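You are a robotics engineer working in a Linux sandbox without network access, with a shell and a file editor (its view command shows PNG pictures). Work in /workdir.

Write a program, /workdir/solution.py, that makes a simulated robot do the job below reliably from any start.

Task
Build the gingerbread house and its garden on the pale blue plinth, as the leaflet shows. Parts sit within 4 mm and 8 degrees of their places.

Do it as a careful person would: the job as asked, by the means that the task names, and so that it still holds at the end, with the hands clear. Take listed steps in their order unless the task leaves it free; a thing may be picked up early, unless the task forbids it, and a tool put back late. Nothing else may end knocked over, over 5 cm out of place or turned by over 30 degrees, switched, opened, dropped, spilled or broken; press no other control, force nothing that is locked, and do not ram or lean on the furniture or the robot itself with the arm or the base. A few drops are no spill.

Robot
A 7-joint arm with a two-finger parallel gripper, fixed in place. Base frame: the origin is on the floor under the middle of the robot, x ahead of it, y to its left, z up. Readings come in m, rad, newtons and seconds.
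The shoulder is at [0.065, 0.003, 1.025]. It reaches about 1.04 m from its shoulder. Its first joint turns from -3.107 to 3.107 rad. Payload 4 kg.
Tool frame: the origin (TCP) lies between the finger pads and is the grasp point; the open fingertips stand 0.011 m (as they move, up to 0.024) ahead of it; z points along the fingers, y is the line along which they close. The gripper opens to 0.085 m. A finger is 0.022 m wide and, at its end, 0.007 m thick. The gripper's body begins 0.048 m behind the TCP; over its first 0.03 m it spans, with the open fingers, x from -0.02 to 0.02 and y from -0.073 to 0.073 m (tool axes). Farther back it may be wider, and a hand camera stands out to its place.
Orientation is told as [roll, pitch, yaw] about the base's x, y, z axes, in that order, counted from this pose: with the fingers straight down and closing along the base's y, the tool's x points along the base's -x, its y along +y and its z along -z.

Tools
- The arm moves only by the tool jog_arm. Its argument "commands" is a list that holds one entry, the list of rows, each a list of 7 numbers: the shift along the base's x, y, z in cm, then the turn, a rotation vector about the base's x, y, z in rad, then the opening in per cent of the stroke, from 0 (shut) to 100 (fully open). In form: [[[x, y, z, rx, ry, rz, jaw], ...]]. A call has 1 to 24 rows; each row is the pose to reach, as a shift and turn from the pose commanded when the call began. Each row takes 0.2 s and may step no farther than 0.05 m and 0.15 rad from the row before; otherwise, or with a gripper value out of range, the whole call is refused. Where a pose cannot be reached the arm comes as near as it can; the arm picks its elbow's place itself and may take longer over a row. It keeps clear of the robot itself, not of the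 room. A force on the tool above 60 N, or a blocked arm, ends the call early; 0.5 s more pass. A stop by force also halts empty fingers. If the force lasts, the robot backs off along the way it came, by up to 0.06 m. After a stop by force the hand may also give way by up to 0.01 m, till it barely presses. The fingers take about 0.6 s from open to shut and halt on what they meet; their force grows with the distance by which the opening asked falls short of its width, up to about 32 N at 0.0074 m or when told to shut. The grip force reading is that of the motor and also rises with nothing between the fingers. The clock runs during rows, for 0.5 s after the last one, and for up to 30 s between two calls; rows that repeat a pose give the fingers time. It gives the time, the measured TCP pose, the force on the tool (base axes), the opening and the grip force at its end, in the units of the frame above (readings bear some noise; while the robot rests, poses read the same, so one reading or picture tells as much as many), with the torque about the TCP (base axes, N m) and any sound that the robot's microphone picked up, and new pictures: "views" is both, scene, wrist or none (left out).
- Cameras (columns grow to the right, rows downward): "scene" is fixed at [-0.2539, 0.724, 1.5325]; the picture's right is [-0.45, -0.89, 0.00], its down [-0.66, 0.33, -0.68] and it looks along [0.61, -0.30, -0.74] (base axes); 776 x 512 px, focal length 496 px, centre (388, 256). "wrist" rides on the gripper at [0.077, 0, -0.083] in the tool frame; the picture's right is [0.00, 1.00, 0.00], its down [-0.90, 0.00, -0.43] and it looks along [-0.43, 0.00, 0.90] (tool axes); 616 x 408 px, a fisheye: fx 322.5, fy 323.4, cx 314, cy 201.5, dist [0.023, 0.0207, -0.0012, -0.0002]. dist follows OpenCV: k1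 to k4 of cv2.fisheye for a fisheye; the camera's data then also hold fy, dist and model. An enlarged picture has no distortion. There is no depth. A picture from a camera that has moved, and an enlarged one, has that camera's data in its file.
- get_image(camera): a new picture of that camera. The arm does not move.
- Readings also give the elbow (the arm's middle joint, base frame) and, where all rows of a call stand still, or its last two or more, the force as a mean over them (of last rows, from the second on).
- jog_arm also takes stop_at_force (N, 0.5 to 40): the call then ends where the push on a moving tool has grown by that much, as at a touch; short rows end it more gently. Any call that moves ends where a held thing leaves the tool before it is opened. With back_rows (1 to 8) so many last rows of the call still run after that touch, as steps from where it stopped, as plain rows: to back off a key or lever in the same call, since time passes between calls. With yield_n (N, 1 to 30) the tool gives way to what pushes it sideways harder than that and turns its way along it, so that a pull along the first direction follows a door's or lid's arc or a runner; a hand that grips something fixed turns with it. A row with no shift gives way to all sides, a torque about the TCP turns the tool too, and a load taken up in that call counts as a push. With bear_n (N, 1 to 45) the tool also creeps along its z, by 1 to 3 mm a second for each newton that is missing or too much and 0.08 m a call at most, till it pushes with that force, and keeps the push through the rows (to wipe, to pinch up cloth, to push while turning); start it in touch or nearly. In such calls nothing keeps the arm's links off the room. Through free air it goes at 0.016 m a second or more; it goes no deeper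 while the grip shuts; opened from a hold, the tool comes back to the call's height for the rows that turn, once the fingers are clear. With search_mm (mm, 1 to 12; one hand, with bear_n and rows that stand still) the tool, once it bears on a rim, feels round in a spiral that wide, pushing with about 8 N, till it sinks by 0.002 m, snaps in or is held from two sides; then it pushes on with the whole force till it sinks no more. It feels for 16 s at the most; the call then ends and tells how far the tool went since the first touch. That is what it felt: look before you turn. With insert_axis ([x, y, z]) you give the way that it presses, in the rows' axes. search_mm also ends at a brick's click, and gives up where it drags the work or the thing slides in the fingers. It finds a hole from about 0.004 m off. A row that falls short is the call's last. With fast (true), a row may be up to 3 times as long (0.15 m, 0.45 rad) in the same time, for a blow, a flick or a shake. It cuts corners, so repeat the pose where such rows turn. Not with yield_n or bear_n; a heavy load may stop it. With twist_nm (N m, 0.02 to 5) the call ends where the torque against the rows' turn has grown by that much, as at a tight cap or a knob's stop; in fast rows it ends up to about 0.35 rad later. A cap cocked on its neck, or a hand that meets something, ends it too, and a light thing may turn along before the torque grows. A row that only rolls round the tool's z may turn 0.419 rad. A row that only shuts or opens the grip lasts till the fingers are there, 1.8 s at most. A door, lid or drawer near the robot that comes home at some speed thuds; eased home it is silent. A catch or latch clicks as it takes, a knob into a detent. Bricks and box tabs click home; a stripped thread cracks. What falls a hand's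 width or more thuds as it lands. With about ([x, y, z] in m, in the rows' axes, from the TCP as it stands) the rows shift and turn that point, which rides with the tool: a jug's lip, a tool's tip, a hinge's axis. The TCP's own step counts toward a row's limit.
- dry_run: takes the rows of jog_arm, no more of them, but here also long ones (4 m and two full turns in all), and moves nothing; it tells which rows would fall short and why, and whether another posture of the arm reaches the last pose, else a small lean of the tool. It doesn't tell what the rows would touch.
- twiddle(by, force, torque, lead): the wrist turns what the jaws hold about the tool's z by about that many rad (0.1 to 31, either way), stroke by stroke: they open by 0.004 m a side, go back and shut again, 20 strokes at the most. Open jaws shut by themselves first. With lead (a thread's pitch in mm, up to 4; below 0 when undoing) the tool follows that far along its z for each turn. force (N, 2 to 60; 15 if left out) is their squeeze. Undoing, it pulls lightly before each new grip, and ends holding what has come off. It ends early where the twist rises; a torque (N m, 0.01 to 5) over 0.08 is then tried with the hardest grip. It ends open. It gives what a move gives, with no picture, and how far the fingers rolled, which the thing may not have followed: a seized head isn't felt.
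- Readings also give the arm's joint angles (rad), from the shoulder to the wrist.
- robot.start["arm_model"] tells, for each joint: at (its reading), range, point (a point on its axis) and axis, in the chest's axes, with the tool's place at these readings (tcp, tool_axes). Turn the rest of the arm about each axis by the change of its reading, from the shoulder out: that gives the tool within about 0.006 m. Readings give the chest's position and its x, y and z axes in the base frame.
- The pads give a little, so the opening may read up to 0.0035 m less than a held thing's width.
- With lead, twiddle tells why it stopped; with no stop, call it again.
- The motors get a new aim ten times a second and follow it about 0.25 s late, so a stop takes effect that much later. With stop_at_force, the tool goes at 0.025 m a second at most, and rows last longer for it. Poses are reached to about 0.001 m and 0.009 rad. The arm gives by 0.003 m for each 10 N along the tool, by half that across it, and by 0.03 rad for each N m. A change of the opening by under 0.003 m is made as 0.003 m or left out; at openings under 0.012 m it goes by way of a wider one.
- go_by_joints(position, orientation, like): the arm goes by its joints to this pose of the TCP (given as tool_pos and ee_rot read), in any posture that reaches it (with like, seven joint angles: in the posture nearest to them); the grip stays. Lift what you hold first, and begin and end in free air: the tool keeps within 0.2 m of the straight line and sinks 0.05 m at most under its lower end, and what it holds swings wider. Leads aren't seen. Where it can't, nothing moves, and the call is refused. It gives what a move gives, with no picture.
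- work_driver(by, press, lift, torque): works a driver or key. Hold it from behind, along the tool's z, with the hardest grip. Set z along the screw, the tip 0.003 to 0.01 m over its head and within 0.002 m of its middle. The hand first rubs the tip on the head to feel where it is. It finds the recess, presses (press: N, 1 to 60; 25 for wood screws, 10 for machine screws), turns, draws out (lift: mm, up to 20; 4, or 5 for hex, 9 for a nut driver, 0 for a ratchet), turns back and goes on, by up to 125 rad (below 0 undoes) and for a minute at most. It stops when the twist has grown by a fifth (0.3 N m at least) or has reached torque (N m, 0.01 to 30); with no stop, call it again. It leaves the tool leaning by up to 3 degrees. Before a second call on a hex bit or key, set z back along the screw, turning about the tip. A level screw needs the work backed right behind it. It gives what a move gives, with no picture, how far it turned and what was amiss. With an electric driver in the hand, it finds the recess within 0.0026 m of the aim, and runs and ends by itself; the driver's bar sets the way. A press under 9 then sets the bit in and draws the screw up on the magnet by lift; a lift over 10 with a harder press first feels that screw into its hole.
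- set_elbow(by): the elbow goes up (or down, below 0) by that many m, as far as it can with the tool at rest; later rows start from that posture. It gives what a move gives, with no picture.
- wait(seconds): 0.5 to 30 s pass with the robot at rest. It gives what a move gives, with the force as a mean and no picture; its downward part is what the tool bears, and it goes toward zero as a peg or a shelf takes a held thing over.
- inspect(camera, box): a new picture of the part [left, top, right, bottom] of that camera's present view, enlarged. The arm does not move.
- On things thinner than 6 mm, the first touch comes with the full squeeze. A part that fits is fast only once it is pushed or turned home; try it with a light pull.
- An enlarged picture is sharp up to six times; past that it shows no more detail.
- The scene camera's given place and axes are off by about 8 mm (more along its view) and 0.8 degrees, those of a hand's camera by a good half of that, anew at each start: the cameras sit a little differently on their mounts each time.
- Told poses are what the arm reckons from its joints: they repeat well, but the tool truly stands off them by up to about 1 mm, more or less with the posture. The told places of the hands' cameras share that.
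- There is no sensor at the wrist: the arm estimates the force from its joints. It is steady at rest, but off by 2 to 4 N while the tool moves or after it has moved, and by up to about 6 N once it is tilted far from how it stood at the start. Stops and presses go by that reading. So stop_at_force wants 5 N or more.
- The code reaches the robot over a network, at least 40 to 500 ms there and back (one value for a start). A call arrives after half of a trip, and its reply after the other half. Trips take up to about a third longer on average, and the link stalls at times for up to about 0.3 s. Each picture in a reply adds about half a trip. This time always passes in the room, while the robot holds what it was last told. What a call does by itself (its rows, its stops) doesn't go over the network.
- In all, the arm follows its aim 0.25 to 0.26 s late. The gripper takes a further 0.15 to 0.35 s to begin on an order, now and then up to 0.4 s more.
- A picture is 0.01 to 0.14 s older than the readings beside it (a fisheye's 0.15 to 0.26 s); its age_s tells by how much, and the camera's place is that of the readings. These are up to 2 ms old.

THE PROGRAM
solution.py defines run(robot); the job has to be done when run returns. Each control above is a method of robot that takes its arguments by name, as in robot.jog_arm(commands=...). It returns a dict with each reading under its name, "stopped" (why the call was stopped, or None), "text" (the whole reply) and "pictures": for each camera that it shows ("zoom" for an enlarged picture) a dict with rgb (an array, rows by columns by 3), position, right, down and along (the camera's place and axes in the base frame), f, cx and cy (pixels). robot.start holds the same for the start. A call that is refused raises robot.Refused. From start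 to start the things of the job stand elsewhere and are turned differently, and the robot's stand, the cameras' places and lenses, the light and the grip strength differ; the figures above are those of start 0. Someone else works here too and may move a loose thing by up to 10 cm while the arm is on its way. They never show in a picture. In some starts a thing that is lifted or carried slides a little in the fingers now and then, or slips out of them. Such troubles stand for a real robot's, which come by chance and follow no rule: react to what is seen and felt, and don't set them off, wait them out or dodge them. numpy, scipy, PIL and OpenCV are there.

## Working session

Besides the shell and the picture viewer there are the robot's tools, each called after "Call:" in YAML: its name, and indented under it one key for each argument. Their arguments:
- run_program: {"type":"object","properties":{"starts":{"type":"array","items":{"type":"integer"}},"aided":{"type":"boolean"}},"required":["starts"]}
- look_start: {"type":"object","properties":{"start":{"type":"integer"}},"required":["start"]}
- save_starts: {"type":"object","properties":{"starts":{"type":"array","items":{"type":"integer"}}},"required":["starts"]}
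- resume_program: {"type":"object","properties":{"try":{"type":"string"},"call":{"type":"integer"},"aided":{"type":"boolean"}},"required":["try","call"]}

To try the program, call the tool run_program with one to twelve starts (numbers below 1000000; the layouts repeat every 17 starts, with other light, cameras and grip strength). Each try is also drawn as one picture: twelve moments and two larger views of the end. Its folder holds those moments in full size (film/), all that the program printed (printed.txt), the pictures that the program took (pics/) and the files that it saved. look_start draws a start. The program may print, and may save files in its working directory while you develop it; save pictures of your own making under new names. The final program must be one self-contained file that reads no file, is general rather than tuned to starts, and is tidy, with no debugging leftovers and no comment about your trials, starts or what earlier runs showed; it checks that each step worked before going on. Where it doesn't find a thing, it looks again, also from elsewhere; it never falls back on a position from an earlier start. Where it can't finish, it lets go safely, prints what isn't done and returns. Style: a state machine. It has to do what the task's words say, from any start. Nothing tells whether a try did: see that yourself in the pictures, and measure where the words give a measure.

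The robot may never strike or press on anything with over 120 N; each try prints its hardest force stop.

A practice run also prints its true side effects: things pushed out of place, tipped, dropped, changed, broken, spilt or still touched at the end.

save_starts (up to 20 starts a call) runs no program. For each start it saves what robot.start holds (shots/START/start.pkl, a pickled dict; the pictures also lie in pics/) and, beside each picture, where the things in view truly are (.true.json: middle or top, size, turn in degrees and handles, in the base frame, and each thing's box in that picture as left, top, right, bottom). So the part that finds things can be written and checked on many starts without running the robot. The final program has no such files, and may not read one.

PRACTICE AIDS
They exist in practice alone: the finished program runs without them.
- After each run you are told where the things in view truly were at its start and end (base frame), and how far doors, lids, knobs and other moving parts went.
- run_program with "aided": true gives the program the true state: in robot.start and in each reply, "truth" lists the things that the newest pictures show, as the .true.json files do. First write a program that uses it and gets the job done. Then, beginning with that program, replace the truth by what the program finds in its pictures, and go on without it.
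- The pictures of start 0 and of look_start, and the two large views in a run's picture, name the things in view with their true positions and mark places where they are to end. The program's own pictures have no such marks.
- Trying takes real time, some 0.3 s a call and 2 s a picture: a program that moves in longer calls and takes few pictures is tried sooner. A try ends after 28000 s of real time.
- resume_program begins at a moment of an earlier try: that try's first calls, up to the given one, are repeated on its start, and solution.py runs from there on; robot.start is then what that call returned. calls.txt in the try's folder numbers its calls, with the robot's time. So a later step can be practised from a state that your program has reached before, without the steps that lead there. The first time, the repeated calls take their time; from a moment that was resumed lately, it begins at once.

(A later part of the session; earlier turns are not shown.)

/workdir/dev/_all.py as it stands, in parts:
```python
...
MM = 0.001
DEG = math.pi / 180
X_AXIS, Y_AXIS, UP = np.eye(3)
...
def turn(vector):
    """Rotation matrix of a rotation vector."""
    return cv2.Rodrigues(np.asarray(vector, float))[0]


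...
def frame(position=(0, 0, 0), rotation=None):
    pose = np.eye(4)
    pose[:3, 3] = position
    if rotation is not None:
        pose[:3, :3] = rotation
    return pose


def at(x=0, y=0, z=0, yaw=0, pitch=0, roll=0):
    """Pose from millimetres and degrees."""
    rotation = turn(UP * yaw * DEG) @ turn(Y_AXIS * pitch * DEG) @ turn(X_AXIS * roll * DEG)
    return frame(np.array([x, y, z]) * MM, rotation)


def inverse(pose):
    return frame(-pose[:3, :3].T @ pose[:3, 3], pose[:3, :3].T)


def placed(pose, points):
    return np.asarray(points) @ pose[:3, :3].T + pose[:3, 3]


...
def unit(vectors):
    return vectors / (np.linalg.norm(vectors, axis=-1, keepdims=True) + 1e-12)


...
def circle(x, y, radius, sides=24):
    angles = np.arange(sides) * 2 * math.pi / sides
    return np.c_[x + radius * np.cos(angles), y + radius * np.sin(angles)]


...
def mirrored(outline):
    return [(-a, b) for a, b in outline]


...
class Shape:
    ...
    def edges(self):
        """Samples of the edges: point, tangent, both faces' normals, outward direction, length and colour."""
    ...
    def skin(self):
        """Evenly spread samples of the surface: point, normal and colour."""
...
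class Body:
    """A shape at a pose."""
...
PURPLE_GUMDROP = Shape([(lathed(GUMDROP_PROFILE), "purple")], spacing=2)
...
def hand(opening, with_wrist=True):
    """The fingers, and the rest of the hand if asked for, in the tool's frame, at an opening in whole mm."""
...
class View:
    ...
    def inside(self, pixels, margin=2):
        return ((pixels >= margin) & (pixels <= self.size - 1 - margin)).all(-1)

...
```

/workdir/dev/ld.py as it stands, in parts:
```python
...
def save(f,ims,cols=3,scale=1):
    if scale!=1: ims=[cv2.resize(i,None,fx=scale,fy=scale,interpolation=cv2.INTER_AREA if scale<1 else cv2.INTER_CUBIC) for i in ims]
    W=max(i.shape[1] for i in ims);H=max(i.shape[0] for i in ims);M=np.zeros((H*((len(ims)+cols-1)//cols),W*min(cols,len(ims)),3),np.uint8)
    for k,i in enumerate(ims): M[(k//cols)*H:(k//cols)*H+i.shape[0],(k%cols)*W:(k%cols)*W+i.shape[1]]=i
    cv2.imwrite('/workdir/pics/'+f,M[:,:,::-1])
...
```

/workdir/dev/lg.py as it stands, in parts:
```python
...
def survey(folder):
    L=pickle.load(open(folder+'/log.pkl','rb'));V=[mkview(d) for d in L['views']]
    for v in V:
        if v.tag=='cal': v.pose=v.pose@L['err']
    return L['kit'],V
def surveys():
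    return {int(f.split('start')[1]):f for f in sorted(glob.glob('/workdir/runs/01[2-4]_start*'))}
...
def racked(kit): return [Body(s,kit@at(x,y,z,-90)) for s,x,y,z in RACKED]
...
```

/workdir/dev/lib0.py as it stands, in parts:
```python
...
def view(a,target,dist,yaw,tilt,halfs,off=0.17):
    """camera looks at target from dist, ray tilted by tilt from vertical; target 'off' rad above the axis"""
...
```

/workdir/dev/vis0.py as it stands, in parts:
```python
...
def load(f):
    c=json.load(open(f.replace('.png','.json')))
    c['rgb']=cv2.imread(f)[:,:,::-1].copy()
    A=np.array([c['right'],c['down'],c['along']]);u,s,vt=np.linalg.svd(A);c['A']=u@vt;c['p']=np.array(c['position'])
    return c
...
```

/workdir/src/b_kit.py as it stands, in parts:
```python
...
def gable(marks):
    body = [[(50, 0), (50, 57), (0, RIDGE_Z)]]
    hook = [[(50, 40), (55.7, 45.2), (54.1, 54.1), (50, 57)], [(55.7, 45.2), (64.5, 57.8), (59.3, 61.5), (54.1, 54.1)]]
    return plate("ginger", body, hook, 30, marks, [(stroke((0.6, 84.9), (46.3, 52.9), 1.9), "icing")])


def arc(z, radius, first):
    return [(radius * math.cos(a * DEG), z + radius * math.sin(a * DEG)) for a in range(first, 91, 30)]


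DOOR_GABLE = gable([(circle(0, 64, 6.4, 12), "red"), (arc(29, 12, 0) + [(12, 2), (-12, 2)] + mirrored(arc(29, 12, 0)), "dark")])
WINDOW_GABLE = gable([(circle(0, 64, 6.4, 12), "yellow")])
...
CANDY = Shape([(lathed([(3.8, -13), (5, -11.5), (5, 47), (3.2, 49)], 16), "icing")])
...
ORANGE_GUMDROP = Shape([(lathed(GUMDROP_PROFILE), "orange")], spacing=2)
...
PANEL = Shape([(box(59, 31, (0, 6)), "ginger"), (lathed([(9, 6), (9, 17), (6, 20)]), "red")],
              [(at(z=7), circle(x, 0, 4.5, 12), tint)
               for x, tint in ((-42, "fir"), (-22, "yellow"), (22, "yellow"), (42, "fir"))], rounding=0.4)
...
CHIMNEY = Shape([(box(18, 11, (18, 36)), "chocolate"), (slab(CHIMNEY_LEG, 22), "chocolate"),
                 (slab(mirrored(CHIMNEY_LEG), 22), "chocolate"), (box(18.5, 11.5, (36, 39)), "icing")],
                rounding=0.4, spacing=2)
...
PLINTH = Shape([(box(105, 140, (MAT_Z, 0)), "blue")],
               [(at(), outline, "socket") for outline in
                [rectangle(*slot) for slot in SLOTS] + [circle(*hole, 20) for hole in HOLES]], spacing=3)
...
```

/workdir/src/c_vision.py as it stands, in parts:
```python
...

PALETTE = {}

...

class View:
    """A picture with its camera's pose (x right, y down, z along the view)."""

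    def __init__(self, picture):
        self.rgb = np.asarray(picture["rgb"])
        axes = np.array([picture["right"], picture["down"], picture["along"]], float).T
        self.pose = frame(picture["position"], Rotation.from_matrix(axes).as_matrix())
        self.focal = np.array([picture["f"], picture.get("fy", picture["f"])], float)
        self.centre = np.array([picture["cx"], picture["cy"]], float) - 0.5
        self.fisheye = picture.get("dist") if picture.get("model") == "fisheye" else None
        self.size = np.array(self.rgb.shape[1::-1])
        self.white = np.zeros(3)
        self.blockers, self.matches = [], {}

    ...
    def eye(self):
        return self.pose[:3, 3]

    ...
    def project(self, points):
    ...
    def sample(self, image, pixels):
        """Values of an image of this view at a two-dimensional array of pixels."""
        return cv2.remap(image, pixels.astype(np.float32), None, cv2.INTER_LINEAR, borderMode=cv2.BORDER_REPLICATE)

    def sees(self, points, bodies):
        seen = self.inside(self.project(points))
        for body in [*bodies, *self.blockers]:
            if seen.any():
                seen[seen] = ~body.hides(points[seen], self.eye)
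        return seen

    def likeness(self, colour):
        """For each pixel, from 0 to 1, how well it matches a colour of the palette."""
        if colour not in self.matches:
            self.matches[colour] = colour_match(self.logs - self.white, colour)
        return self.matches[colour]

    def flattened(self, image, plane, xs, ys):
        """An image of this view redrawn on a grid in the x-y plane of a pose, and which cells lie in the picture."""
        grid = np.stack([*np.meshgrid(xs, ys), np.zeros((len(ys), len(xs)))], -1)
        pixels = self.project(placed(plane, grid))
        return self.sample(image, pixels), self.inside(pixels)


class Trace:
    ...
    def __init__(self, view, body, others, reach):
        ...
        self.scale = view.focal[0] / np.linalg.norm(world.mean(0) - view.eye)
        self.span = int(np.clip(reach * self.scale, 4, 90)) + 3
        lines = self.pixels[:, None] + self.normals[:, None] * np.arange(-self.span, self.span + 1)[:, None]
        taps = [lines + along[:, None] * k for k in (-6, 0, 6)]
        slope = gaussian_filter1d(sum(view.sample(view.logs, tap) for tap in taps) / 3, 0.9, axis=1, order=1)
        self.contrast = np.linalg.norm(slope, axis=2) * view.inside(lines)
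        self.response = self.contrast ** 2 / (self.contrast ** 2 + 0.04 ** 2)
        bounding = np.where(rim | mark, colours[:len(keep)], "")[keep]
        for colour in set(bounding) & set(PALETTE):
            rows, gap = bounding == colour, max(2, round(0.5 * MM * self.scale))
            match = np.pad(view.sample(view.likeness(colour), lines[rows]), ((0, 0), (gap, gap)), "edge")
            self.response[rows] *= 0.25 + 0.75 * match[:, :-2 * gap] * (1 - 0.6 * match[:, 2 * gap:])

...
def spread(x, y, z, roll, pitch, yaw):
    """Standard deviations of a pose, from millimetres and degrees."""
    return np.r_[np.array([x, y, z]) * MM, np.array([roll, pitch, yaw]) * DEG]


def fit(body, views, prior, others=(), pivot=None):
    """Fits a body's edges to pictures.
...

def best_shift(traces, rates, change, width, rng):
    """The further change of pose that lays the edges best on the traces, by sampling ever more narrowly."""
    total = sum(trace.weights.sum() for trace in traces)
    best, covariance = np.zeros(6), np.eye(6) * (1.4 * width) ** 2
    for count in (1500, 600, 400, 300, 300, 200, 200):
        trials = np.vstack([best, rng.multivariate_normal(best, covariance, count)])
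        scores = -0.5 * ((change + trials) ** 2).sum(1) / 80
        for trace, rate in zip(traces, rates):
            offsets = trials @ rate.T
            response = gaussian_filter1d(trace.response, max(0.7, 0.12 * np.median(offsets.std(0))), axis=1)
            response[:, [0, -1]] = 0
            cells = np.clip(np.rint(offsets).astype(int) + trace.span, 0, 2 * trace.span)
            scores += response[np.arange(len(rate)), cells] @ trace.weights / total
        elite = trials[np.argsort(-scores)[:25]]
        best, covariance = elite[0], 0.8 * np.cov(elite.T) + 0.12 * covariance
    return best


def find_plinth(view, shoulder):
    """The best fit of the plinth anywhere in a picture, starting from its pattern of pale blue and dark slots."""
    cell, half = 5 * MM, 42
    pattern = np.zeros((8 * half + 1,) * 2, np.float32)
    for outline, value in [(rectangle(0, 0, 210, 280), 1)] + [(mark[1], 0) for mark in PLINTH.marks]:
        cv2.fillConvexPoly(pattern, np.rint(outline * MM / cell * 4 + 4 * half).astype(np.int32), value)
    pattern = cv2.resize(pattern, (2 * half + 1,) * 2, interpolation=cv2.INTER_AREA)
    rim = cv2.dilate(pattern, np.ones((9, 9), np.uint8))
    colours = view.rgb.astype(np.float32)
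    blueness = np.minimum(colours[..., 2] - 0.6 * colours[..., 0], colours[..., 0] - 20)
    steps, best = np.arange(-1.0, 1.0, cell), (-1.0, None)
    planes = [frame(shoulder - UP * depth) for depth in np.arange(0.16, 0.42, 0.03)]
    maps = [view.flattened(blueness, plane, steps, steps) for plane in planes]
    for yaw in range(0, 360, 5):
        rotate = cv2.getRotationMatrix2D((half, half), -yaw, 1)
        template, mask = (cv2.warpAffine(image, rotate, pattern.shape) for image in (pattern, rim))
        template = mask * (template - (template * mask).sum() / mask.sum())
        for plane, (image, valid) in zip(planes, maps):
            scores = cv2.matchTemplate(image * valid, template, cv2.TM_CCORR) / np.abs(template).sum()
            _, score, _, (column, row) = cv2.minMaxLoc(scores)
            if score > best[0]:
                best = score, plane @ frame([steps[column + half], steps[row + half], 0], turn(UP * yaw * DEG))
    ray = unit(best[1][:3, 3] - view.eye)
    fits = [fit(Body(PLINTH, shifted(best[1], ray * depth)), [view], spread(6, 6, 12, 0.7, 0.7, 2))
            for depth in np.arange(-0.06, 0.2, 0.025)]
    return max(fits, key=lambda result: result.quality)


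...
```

View /workdir/pics/m.png

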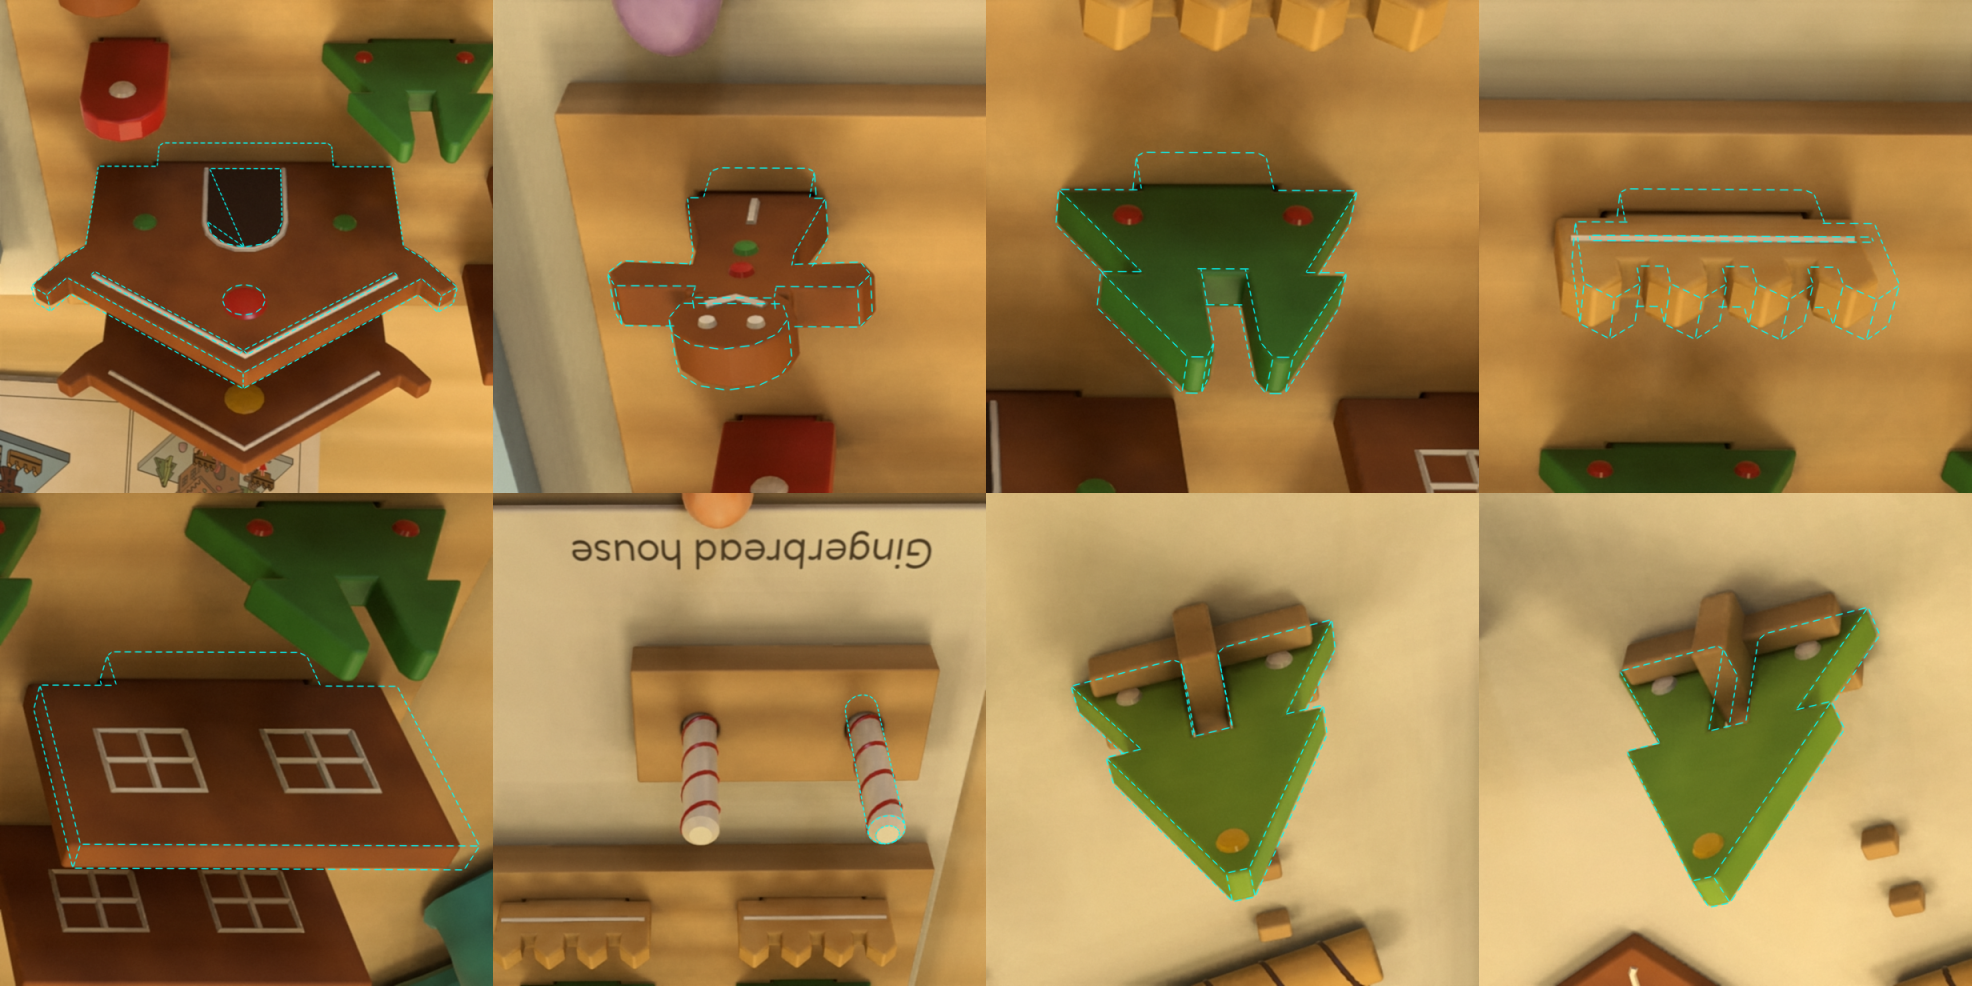

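```bash
cd /workdir; python - <<'E'
s=open('/workdir/src/c_vision.py').read()
a=s.index('def best_shift'); b=s.index('def find_plinth')
s=s[:a]+'''def best_shift(traces, rates, change, width, rng):
    """The further change of pose that lays the edges best on the traces, by sampling ever more narrowly."""
    total = sum(trace.weights.sum() for trace in traces)

    def ranked(trials, blur):
        scores = -0.5 * ((change + trials) ** 2).sum(1) / 100
        for trace, rate in zip(traces, rates):
            offsets = trials @ rate.T
            response = gaussian_filter1d(trace.response, max(0.7, blur * np.median(offsets.std(0))), axis=1)
            response[:, [0, -1]] = 0
            cells = np.clip(np.rint(offsets).astype(int) + trace.span, 0, 2 * trace.span)
            scores += response[np.arange(len(rate)), cells] @ trace.weights / total
        return trials[np.argsort(-scores)]

    best, covariance = np.zeros(6), np.eye(6) * (1.4 * width) ** 2
    for count in (1500, 600, 400, 300, 300, 200, 200):
        elite = ranked(np.vstack([best, rng.multivariate_normal(best, covariance, count)]), 0.12)[:25]
        best, covariance = elite[0], 0.8 * np.cov(elite.T) + 0.12 * covariance
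    lines = np.vstack([np.eye(6), np.linalg.svd(np.vstack(rates), full_matrices=False)[2]])
    for _ in range(2):
        best = ranked(best + np.vstack([lines * step for step in np.linspace(-4, 4, 65) * width]), 0)[0]
    return best


'''+s[b:]
s=s.replace("def find_plinth(view, shoulder):","def find_plinth(view, shoulder, yaws):").replace("for yaw in range(0, 360, 5):","for yaw in yaws:")
open('/workdir/src/c_vision.py','w').write(s)
s=open('/workdir/src/b_kit.py').read()
s=s.replace('''DOOR_GABLE = gable([(circle(0, 64, 6.4, 12), "red"), (arc(29, 12, 0) + [(12, 2), (-12, 2)] + mirrored(arc(29, 12, 0)), "dark")])''','''DOORWAY = [(12, 2)] + arc(29, 12, 0)
DOOR_GABLE = gable([(circle(0, 64, 6.4, 12), "red"), (DOORWAY + mirrored(DOORWAY)[-2::-1], "dark")])''')
open('/workdir/src/b_kit.py','w').write(s)
E
cd dev; cat > t11.py <<'E'
from lg import *
S=collections.defaultdict(list)
def add(key,v,P,N,others):
    k=(unit(v.eye-P)*N).sum(1)>.45
    P=P[k]
    if not len(P): return
    k=v.sees(P,others)
    if k.sum()>2:
        c=v.sample(v.logs,v.project(P[k])[None])[0]-v.white
        S[key].append((c,v.scene))
def plane(kit,x,y,z):
    g=np.array(list(itertools.product(np.arange(*x,5),np.arange(*y,5),[z])))*MM
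    return placed(kit,g),np.tile(UP,(len(g),1))
for s,f in surveys().items():
    if s in (19,22): continue
    kit,V=survey(f);B=racked(kit);PL=Body(PLINTH,kit)
    sc=[v for v in V if v.scene]
    r=fit(PL,sc[-1:],spread(20,20,20,1,1,1),B);r=fit(Body(PLINTH,r.pose),sc[-1:],spread(3,3,3,1,1,1),B)
    if r.quality>.65:
        for v in sc: v.pose=kit@inverse(r.pose)@v.pose
    else: V=[v for v in V if not v.scene]
    ws=[]
    for cam in (True,False):
        cs=[]
        for v in V:
            if v.scene==cam and (v.tag=='cal' or v is sc[-1]):
                P,N=plane(kit,(-100,100),(-135,135),0);k=v.sees(P,B)
                if k.sum()>50: cs.append(np.median(v.sample(v.logs,v.project(P[k])[None])[0],0))
        for v in V:
            if v.scene==cam: v.white=np.median(cs,0)
        if cs: ws.append((np.median(cs,0).round(2),np.std(cs,0).round(2)[1]))
    print(s,round(r.quality,2),ws)
    T=json.load(open(f'/workdir/shots/{s%17}/pics/000_scene.true.json'))['things']
    L=[]
    for t in T:
        if t['tilt']: continue
        p=frame([*t['centre'][:2],t['foot_top_z'][0]],turn(UP*t['yaw']*DEG))
        if t['name']=='gumdrop': L.append(Body(ORANGE_GUMDROP,p))
        if t['name']=='roof panel': L.append(Body(PANEL,p@at(yaw=90)))
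        if 'chimney' in t['name']: L.append(Body(CHIMNEY,p))
    for v in V:
        for b in B+L+[PL]:
            P,N,C=b.shape.skin
            inner=cKD(b.shape.edges[0]).query(P)[0]>1.8*MM if b.shape not in(ORANGE_GUMDROP,CANDY) else np.ones(len(P),bool)
            for c in set(C):
                k=(C==c)&inner
                if b is PL: k&=N[:,2]>.9
                add(str(c),v,placed(b.pose,P[k]),N[k]@b.pose[:3,:3].T,B+L+[PL])
        add('mat',v,*plane(kit,(-165,-110),(-130,130),-17),B+L+[PL]);add('table',v,*plane(kit,(-50,200),(-600,-520),-23),B+L);add('rack',v,*plane(kit,(-20,40),(170,400),-1),B+L)
        add('table',v,*plane(kit,(-200,-175),(-400,400),-23),B+L)
pickle.dump(dict(S),open('cols.pkl','wb'))
for k,l in S.items():
  for cam in (False,True):
    c=np.vstack([a[::max(1,len(a)//30)] for a,sc in l if sc==cam]);f=np.c_[c[:,0]-c[:,1],c[:,2]-c[:,1],c[:,1]]
    q=np.percentile(f,[16,50,84],axis=0);print(k.ljust(10),cam*1,len(c),q[1].round(2),((q[2]-q[0])/2).round(2))
E
sed -i '1a from scipy.spatial import cKDTree as cKD' t11.py; python t11.py
```

```text
0 0.85 [(array([5.19, 5.21, 5.08], dtype=float32), np.float32(0.0)), (array([5.28, 5.31, 5.19], dtype=float32), np.float32(0.04))]
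1 0.88 [(array([5.04, 5.14, 5.07], dtype=float32), np.float32(0.0)), (array([5.13, 5.2 , 5.1 ], dtype=float32), np.float32(0.05))]
20 0.73 [(array([4.92, 4.97, 4.87], dtype=float32), np.float32(0.0)), (array([5.14, 5.18, 5.07], dtype=float32), np.float32(0.05))]
21 0.89 [(array([4.97, 5.02, 4.9 ], dtype=float32), np.float32(0.0)), (array([5.27, 5.32, 5.2 ], dtype=float32), np.float32(0.02))]
23 0.87 [(array([5.18, 5.22, 5.09], dtype=float32), np.float32(0.0)), (array([5.17, 5.25, 5.14], dtype=float32), np.float32(0.04))]
24 0.87 [(array([5.13, 5.16, 5.02], dtype=float32), np.float32(0.0)), (array([5.19, 5.24, 5.11], dtype=float32), np.float32(0.06))]
25 0.88 [(array([5.16, 5.21, 5.1 ], dtype=float32), np.float32(0.0)), (array([5.33, 5.39, 5.26], dtype=float32), np.float32(0.02))]
27 0.87 [(array([5.09, 5.15, 5.01], dtype=float32), np.float32(0.0)), (array([5.29, 5.35, 5.22], dtype=float32), np.float32(0.02))]
ginger     0 7548 [ 0.62 -0.64 -0.84] [0.07 0.12 0.35]
ginger     1 3100 [ 0.62 -0.62 -0.88] [0.1  0.12 0.37]
fir        0 2284 [-0.25 -0.89 -0.74] [0.16 0.14 0.2 ]
fir        1 974 [-0.26 -0.85 -0.73] [0.21 0.13 0.29]
red        0 1287 [ 1.1  -0.35 -1.2 ] [0.15 0.12 0.44]
red        1 718 [ 1.13 -0.39 -1.47] [0.22 0.16 0.47]
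wafer      0 1271 [ 0.4  -0.71 -0.49] [0.07 0.12 0.31]
wafer      1 728 [ 0.39 -0.58 -0.54] [0.03 0.12 0.27]
icing      0 2453 [ 0.26 -0.3  -0.18] [0.11 0.14 0.31]
icing      1 941 [ 0.2  -0.21 -0.08] [0.08 0.09 0.3 ]
socket     0 2105 [-0.05  0.03 -0.97] [0.03 0.05 0.17]
socket     1 997 [-0.09  0.11 -1.04] [0.02 0.06 0.1 ]
blue       0 1929 [ 0. -0.  0.] [0.01 0.01 0.06]
blue       1 744 [0.   0.   0.02] [0.01 0.01 0.04]
mat        0 2173 [ 0.18 -0.2  -0.01] [0.01 0.02 0.09]
mat        1 747 [ 0.18 -0.21  0.03] [0.01 0.02 0.07]
rack       0 1402 [ 0.38 -0.54 -0.53] [0.03 0.04 0.2 ]
rack       1 687 [ 0.39 -0.54 -0.53] [0.03 0.03 0.21]
table      0 2807 [ 0.31 -0.46 -0.18] [0.01 0.03 0.08]
table      1 1002 [ 0.3  -0.45 -0.14] [0.02 0.04 0.09]
lime       0 2594 [-0.07 -1.   -0.33] [0.06 0.15 0.12]
lime       1 1475 [-0.08 -0.97 -0.28] [0.14 0.13 0.25]
yellow     0 276 [ 0.34 -1.04 -0.12] [0.07 0.23 0.41]
yellow     1 158 [ 0.39 -1.13 -0.17] [0.06 0.32 0.45]
orange     0 674 [ 0.5  -0.51 -0.51] [0.08 0.1  0.26]
orange     1 294 [ 0.49 -0.42 -0.35] [0.07 0.11 0.29]
chocolate  0 573 [ 0.49 -0.42 -1.38] [0.05 0.11 0.16]
chocolate  1 242 [ 0.5  -0.38 -1.4 ] [0.2  0.18 0.72]
dark       0 100 [ 0.46 -0.22 -1.96] [0.08 0.08 0.3 ]
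dark       1 231 [ 0.46 -0.25 -1.86] [0.02 0.03 0.06]
```

```bash
cd /workdir/dev; cat > t12.py <<'E'
from lg import *
S=pickle.load(open('cols.pkl','rb'))
im=np.full((560,1680,3),255,np.uint8)
cols=dict(ginger=(140,60,10),fir=(0,90,0),red=(255,0,0),wafer=(255,190,0),icing=(160,160,160),socket=(0,0,90),blue=(0,150,255),mat=(200,0,200),rack=(0,0,0),table=(0,200,200),lime=(100,230,0),orange=(255,110,80),chocolate=(80,0,120))
for k,col in cols.items():
    c=np.vstack([a[::max(1,len(a)//30)] for a,sc in S[k]]);c=c[::max(1,len(c)//1200)];f=np.c_[c[:,0]-c[:,1],c[:,2]-c[:,1],c[:,1]]
    for a,b,l in f:
        for x,y in ((150+a*300,100-b*300),(560+150+a*300,100-l*220),(1120+450+b*300,100-l*220)): cv2.circle(im,(int(x),int(y)),1,col,-1)
    m=np.median(f,0);cv2.putText(im,k,(int(150+m[0]*300),int(100-m[1]*300)),0,.5,(0,0,0),1)
    w=np.ones(len(f))
    for _ in range(8):
        mu=w@f/w.sum();C=(f-mu).T@((f-mu)*w[:,None])/w.sum();d=((f-mu)@np.linalg.inv(C)*(f-mu)).sum(1);w=(d<8)*1.
    sl=C[:2,2]/C[2,2];R=C[:2,:2]-np.outer(sl,sl)*C[2,2]
    print(k.ljust(10),mu.round(2),'sl',sl.round(2),'sd',np.sqrt([R[0,0],R[1,1],C[2,2]]).round(3),'rho',(R[0,1]/np.sqrt(R[0,0]*R[1,1])).round(2),w.mean().round(2))
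save('m.png',[im])
E
python t12.py
```

```text
ginger     [ 0.62 -0.65 -0.87] sl [-0.11  0.16] sd [0.023 0.065 0.224] rho -0.67 0.54
fir        [-0.25 -0.87 -0.7 ] sl [0.08 0.19] sd [0.128 0.102 0.23 ] rho 0.63 0.86
red        [ 1.14 -0.37 -1.26] sl [-0.19  0.15] sd [0.066 0.059 0.38 ] rho 0.05 0.65
wafer      [ 0.4  -0.68 -0.49] sl [-0.14  0.13] sd [0.025 0.101 0.207] rho -0.83 0.78
icing      [ 0.24 -0.29 -0.09] sl [-0.32  0.4 ] sd [0.035 0.074 0.239] rho -0.81 0.77
socket     [-0.06  0.06 -0.99] sl [ 0.07 -0.14] sd [0.031 0.052 0.126] rho -0.83 0.85
blue       [ 0.   -0.    0.01] sl [-0.03  0.02] sd [0.005 0.008 0.044] rho -0.58 0.81
mat        [ 0.18 -0.2   0.01] sl [-0.02 -0.  ] sd [0.008 0.016 0.063] rho -0.57 0.82
rack       [ 0.38 -0.54 -0.5 ] sl [-0.1   0.01] sd [0.014 0.03  0.17 ] rho -0.54 0.81
table      [ 0.3  -0.46 -0.16] sl [-0.06  0.1 ] sd [0.008 0.023 0.064] rho -0.79 0.79
lime       [-0.09 -1.03 -0.3 ] sl [-0.12 -0.04] sd [0.031 0.111 0.083] rho 0.01 0.73
orange     [ 0.5  -0.5  -0.47] sl [-0.21  0.22] sd [0.035 0.077 0.241] rho -0.2 0.83
chocolate  [ 0.5  -0.42 -1.4 ] sl [-0.18  0.3 ] sd [0.04  0.066 0.1  ] rho -0.62 0.63
```

View /workdir/pics/m.png

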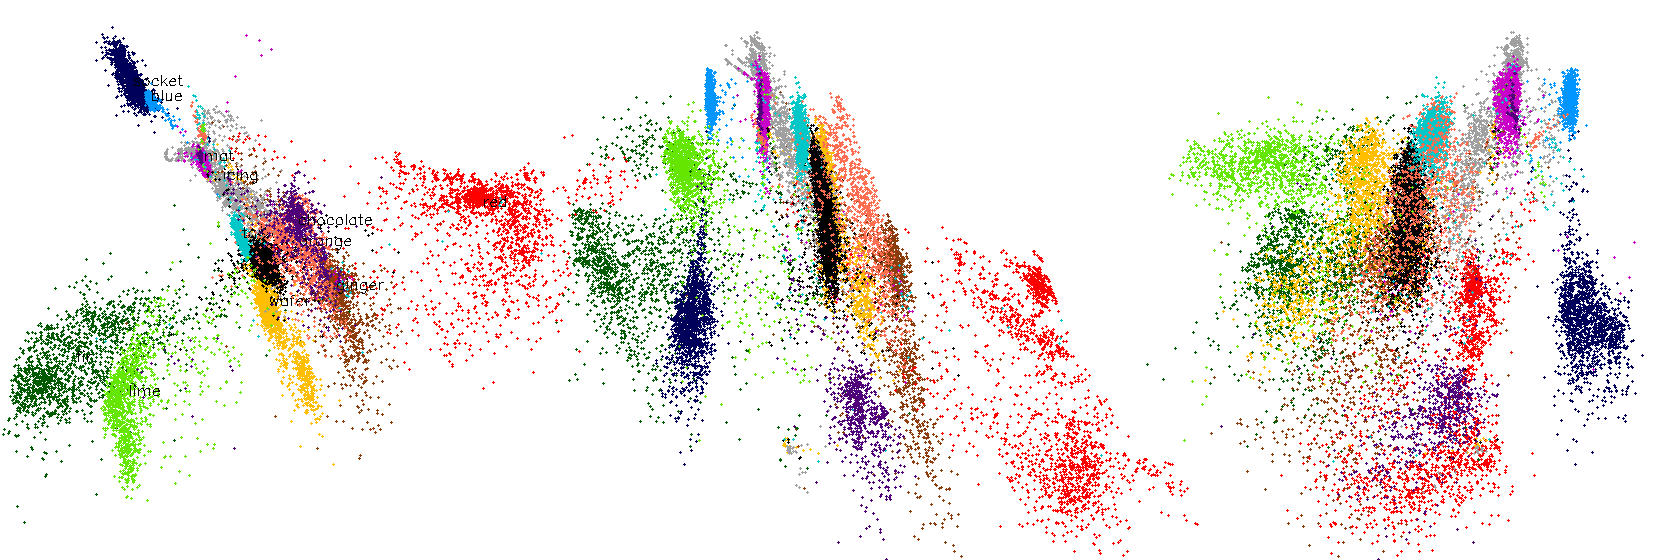

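```bash
cd /workdir/dev; cat >> lg.py <<'E'
def balanced(f):
    kit,V=survey(f);B=racked(kit);PL=Body(PLINTH,kit)
    sc=[v for v in V if v.scene]
    g=placed(kit,np.array(list(itertools.product(range(-100,101,10),range(-130,131,10),[0])))*MM)
    def white(vs): return np.median(np.vstack([v.sample(v.logs,v.project(g[v.sees(g,B)])[None])[0] for v in vs]),0)
    w=white([v for v in V if v.tag=='cal'])
    for v in V: v.white=w
    w=white(sc[-1:])
    for v in sc: v.white=w
    r=fit(PL,sc[-1:],spread(20,20,20,1,1,1),B);r=fit(Body(PLINTH,r.pose),sc[-1:],spread(3,3,3,1,1,1),B)
    for v in sc: v.pose=kit@inverse(r.pose)@v.pose
    w=white(sc[-1:])
    for v in sc: v.white=w
    return kit,V,B
E
cat > t12.py <<'E'
from lg import *
S=pickle.load(open('cols.pkl','rb'))
for s,pp in ((21,(-103,175)),(25,(-100,188))):
    kit,V,B=balanced(surveys()[s])
    for v in V:
        for k,P in (('purple',placed(kit@at(*pp,-17),PURPLE_GUMDROP.skin[0]*.7+[0,0,.005])),('teal',placed(kit,np.random.uniform([100,520,0],[200,580,20],(300,3))*MM)),('dark',placed(v.tool,hand(85,False).skin[0]))):
            if k=='dark' and v.scene: continue
            u=v.project(P);u=u[v.inside(u) if k=='dark' else v.sees(P,B)]
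            if len(u)>5: S.setdefault(k,[]).append((v.sample(v.logs,u[None])[0]-v.white,v.scene))
for k in S:
    c=np.vstack([a[::max(1,len(a)//30)] for a,sc in S[k]]);a,b,l=c[:,0]-c[:,1],c[:,2]-c[:,1],c[:,1];f=np.c_[a+.3*b+.07*l,b-.15*l,l]
    q=np.percentile(f,[10,30,50,70,90],axis=0);print(k.ljust(10),*[q[:,i].round(2) for i in range(3)])
E
python t12.py
```

```text
ginger     [0.24 0.33 0.36 0.38 0.4 ] [-0.64 -0.55 -0.5  -0.45 -0.32] [-1.51 -1.17 -0.85 -0.74 -0.61]
fir        [-0.74 -0.66 -0.58 -0.44 -0.23] [-0.9  -0.83 -0.76 -0.67 -0.59] [-1.03 -0.83 -0.73 -0.62 -0.3 ]
red        [0.55 0.84 0.92 0.96 1.04] [-0.42 -0.24 -0.19 -0.15 -0.09] [-1.79 -1.63 -1.28 -0.92 -0.78]
wafer      [0.14 0.15 0.16 0.18 0.19] [-0.78 -0.67 -0.63 -0.57 -0.42] [-0.91 -0.67 -0.51 -0.36 -0.23]
icing      [0.1  0.12 0.15 0.18 0.22] [-0.45 -0.29 -0.24 -0.21 -0.16] [-0.54 -0.31 -0.15  0.08  0.2 ]
socket     [-0.15 -0.13 -0.11 -0.1  -0.07] [0.12 0.16 0.2  0.25 0.31] [-1.2  -1.08 -1.   -0.93 -0.8 ]
blue       [-0.   -0.    0.    0.01  0.01] [-0.02 -0.01 -0.    0.    0.01] [-0.06 -0.02  0.01  0.03  0.08]
mat        [0.1  0.11 0.12 0.12 0.13] [-0.23 -0.21 -0.2  -0.19 -0.17] [-0.14 -0.04  0.01  0.05  0.09]
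rack       [0.16 0.17 0.18 0.19 0.2 ] [-0.51 -0.48 -0.46 -0.44 -0.39] [-0.81 -0.65 -0.53 -0.41 -0.3 ]
table      [0.14 0.15 0.15 0.16 0.16] [-0.47 -0.45 -0.43 -0.42 -0.39] [-0.29 -0.21 -0.17 -0.12 -0.07]
lime       [-0.46 -0.44 -0.41 -0.35 -0.15] [-1.12 -1.01 -0.94 -0.86 -0.69] [-0.62 -0.38 -0.31 -0.26 -0.19]
yellow     [-0.07 -0.02  0.01  0.05  0.1 ] [-1.42 -1.16 -1.03 -0.94 -0.84] [-0.93 -0.45 -0.13 -0.05  0.  ]
orange     [0.22 0.28 0.31 0.34 0.37] [-0.54 -0.47 -0.43 -0.38 -0.29] [-0.83 -0.63 -0.47 -0.33 -0.15]
chocolate  [0.11 0.24 0.26 0.29 0.32] [-0.38 -0.26 -0.21 -0.18 -0.14] [-1.64 -1.47 -1.39 -1.3  -0.65]
dark       [0.03 0.06 0.1  0.23 0.27] [-0.19 -0.06  0.01  0.04  0.1 ] [-2.01 -1.86 -1.69 -1.48 -0.79]
purple     [0.12 0.14 0.28 0.34 0.38] [-0.19 -0.09  0.15  0.24  0.31] [-0.89 -0.64 -0.43 -0.2  -0.04]
teal       [-0.6  -0.57 -0.55 -0.49 -0.41] [-0.12 -0.07 -0.03 -0.    0.07] [-1.04 -0.82 -0.66 -0.53 -0.41]
```

```bash
cd /workdir; python - <<'E'
s=open('/workdir/src/c_vision.py').read()
a=s.index('PALETTE = {}'); b=s.index('class View:')
s=s[:a]+'''# Each colour's mean and deviation in redness, blueness and brightness, relative to the plinth's blue.
PALETTE = {
    "blue": ((0.0, 0.01, -0.1), (0.03, 0.06, 0.25)), "socket": ((-0.11, 0.2, -1.0), (0.06, 0.1, 0.3)),
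    "mat": ((0.115, -0.2, -0.05), (0.018, 0.045, 0.22)), "wood": ((0.165, -0.44, -0.35), (0.025, 0.045, 0.3)),
    "ginger": ((0.36, -0.52, -1.0), (0.045, 0.1, 0.38)), "chocolate": ((0.27, -0.21, -1.4), (0.04, 0.07, 0.25)),
    "wafer": ((0.16, -0.66, -0.45), (0.03, 0.09, 0.3)), "icing": ((0.15, -0.22, -0.05), (0.04, 0.08, 0.3)),
    "fir": ((-0.58, -0.76, -0.8), (0.14, 0.13, 0.33)), "lime": ((-0.41, -0.95, -0.4), (0.08, 0.15, 0.27)),
    "red": ((0.92, -0.2, -1.2), (0.12, 0.1, 0.45)), "yellow": ((0.01, -1.05, -0.25), (0.06, 0.18, 0.35)),
    "orange": ((0.32, -0.41, -0.38), (0.04, 0.08, 0.25)), "purple": ((0.31, 0.18, -0.45), (0.07, 0.14, 0.35)),
}
BACKGROUND = {"blue", "mat", "wood"}
TO_FEATURES = np.array([[1, 0, 0], [-1.23, -1.15, 1], [0.3, 1, 0]], np.float32)


def likeness(logs, colour):
    """How sure it is, from 0 to 1, that balanced logarithms of red, green and blue show a colour of the palette."""
    features = logs @ TO_FEATURES

    def density(name):
        mean, deviation = np.array(PALETTE[name], np.float32)
        return np.exp(-0.5 * (((features - mean) / deviation) ** 2).sum(-1)) / deviation.prod()

    own = density(colour)
    return own / (own + sum(density(name) for name in BACKGROUND - {colour}) + 3)


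'''+s[b:]
a=s.index('    def likeness(self'); b=s.index('    def flattened')
s=s[:a]+'''    def likeness(self, pixels, colour):
        return likeness(self.sample(self.logs, pixels) - self.white, colour)

'''+s[b:]
s=s.replace("self.blockers, self.matches = [], {}","self.blockers = []")
s=s.replace("view.sample(view.likeness(colour), lines[rows])","view.likeness(lines[rows], colour)")
s=s.replace("        for colour in set(bounding) & set(PALETTE):","        for colour in set(bounding) & set(PALETTE) if view.white is not None else ():")
s=s.replace("self.white = np.zeros(3)","self.white = None")
s=s.replace('''    def sees(self, points, bodies):''','''    def free_of(self, bodies):
        """An image that is 1 wherever none of the bodies, and no part of the robot, is in the picture."""
        image = np.ones(self.rgb.shape[:2], np.float32)
        for body in [*bodies, *self.blockers]:
            for hull in body.shape.hulls:
                corners = placed(body.pose, hull.points[hull.vertices])
                corners = corners[(corners - self.eye) @ self.pose[:3, 2] > 0.02]
                if len(corners) > 2:
                    cv2.fillConvexPoly(image, cv2.convexHull(self.project(corners).astype(np.int32)), 0)
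        return cv2.erode(image, np.ones((5, 5), np.uint8))

    def sees(self, points, bodies):''')
open('/workdir/src/c_vision.py','w').write(s)
E
cd dev; cat > t13.py <<'E'
from lg import *
import time
xs=np.arange(-260,300,3)*MM;ys=np.arange(-620,620,3)*MM
ims=[]
for s,f in surveys().items():
    if s in (19,22): continue
    kit,V,B=balanced(f);t=time.time()
    free=[v.free_of(B) for v in V]
    out=np.zeros((len(ys),len(xs),3))
    for col,z,rgb in (('ginger',-12,(.6,.3,0)),('chocolate',-3,(0,.6,1)),('wafer',-12,(0,1,0)),('orange',-8,(1,0,0)),('purple',-8,(1,0,1))):
        num=0;den=0
        for v,fr in zip(V,free):
            lg,ok=v.flattened(v.logs,kit@at(z=z),xs,ys); w=ok*v.flattened(fr,kit@at(z=z),xs,ys)[0]
            num=num+w*likeness(lg-v.white,col);den=den+w
        out+=(num/(den+.5))[...,None]**2*rgb
    out[den<1.5]+=.3;out[den<.5]+=.3
    print(s,time.time()-t)
    ims.append((np.clip(out*1.5,0,1)*255).astype(np.uint8))
save('m.png',ims,8,1.25)
E
python t13.py
```

```text
0 1.4682729244232178
1 1.4866745471954346
20 1.485083818435669
21 1.4713890552520752
23 1.5131187438964844
24 1.5031330585479736
25 1.512554407119751
27 1.4883852005004883
```

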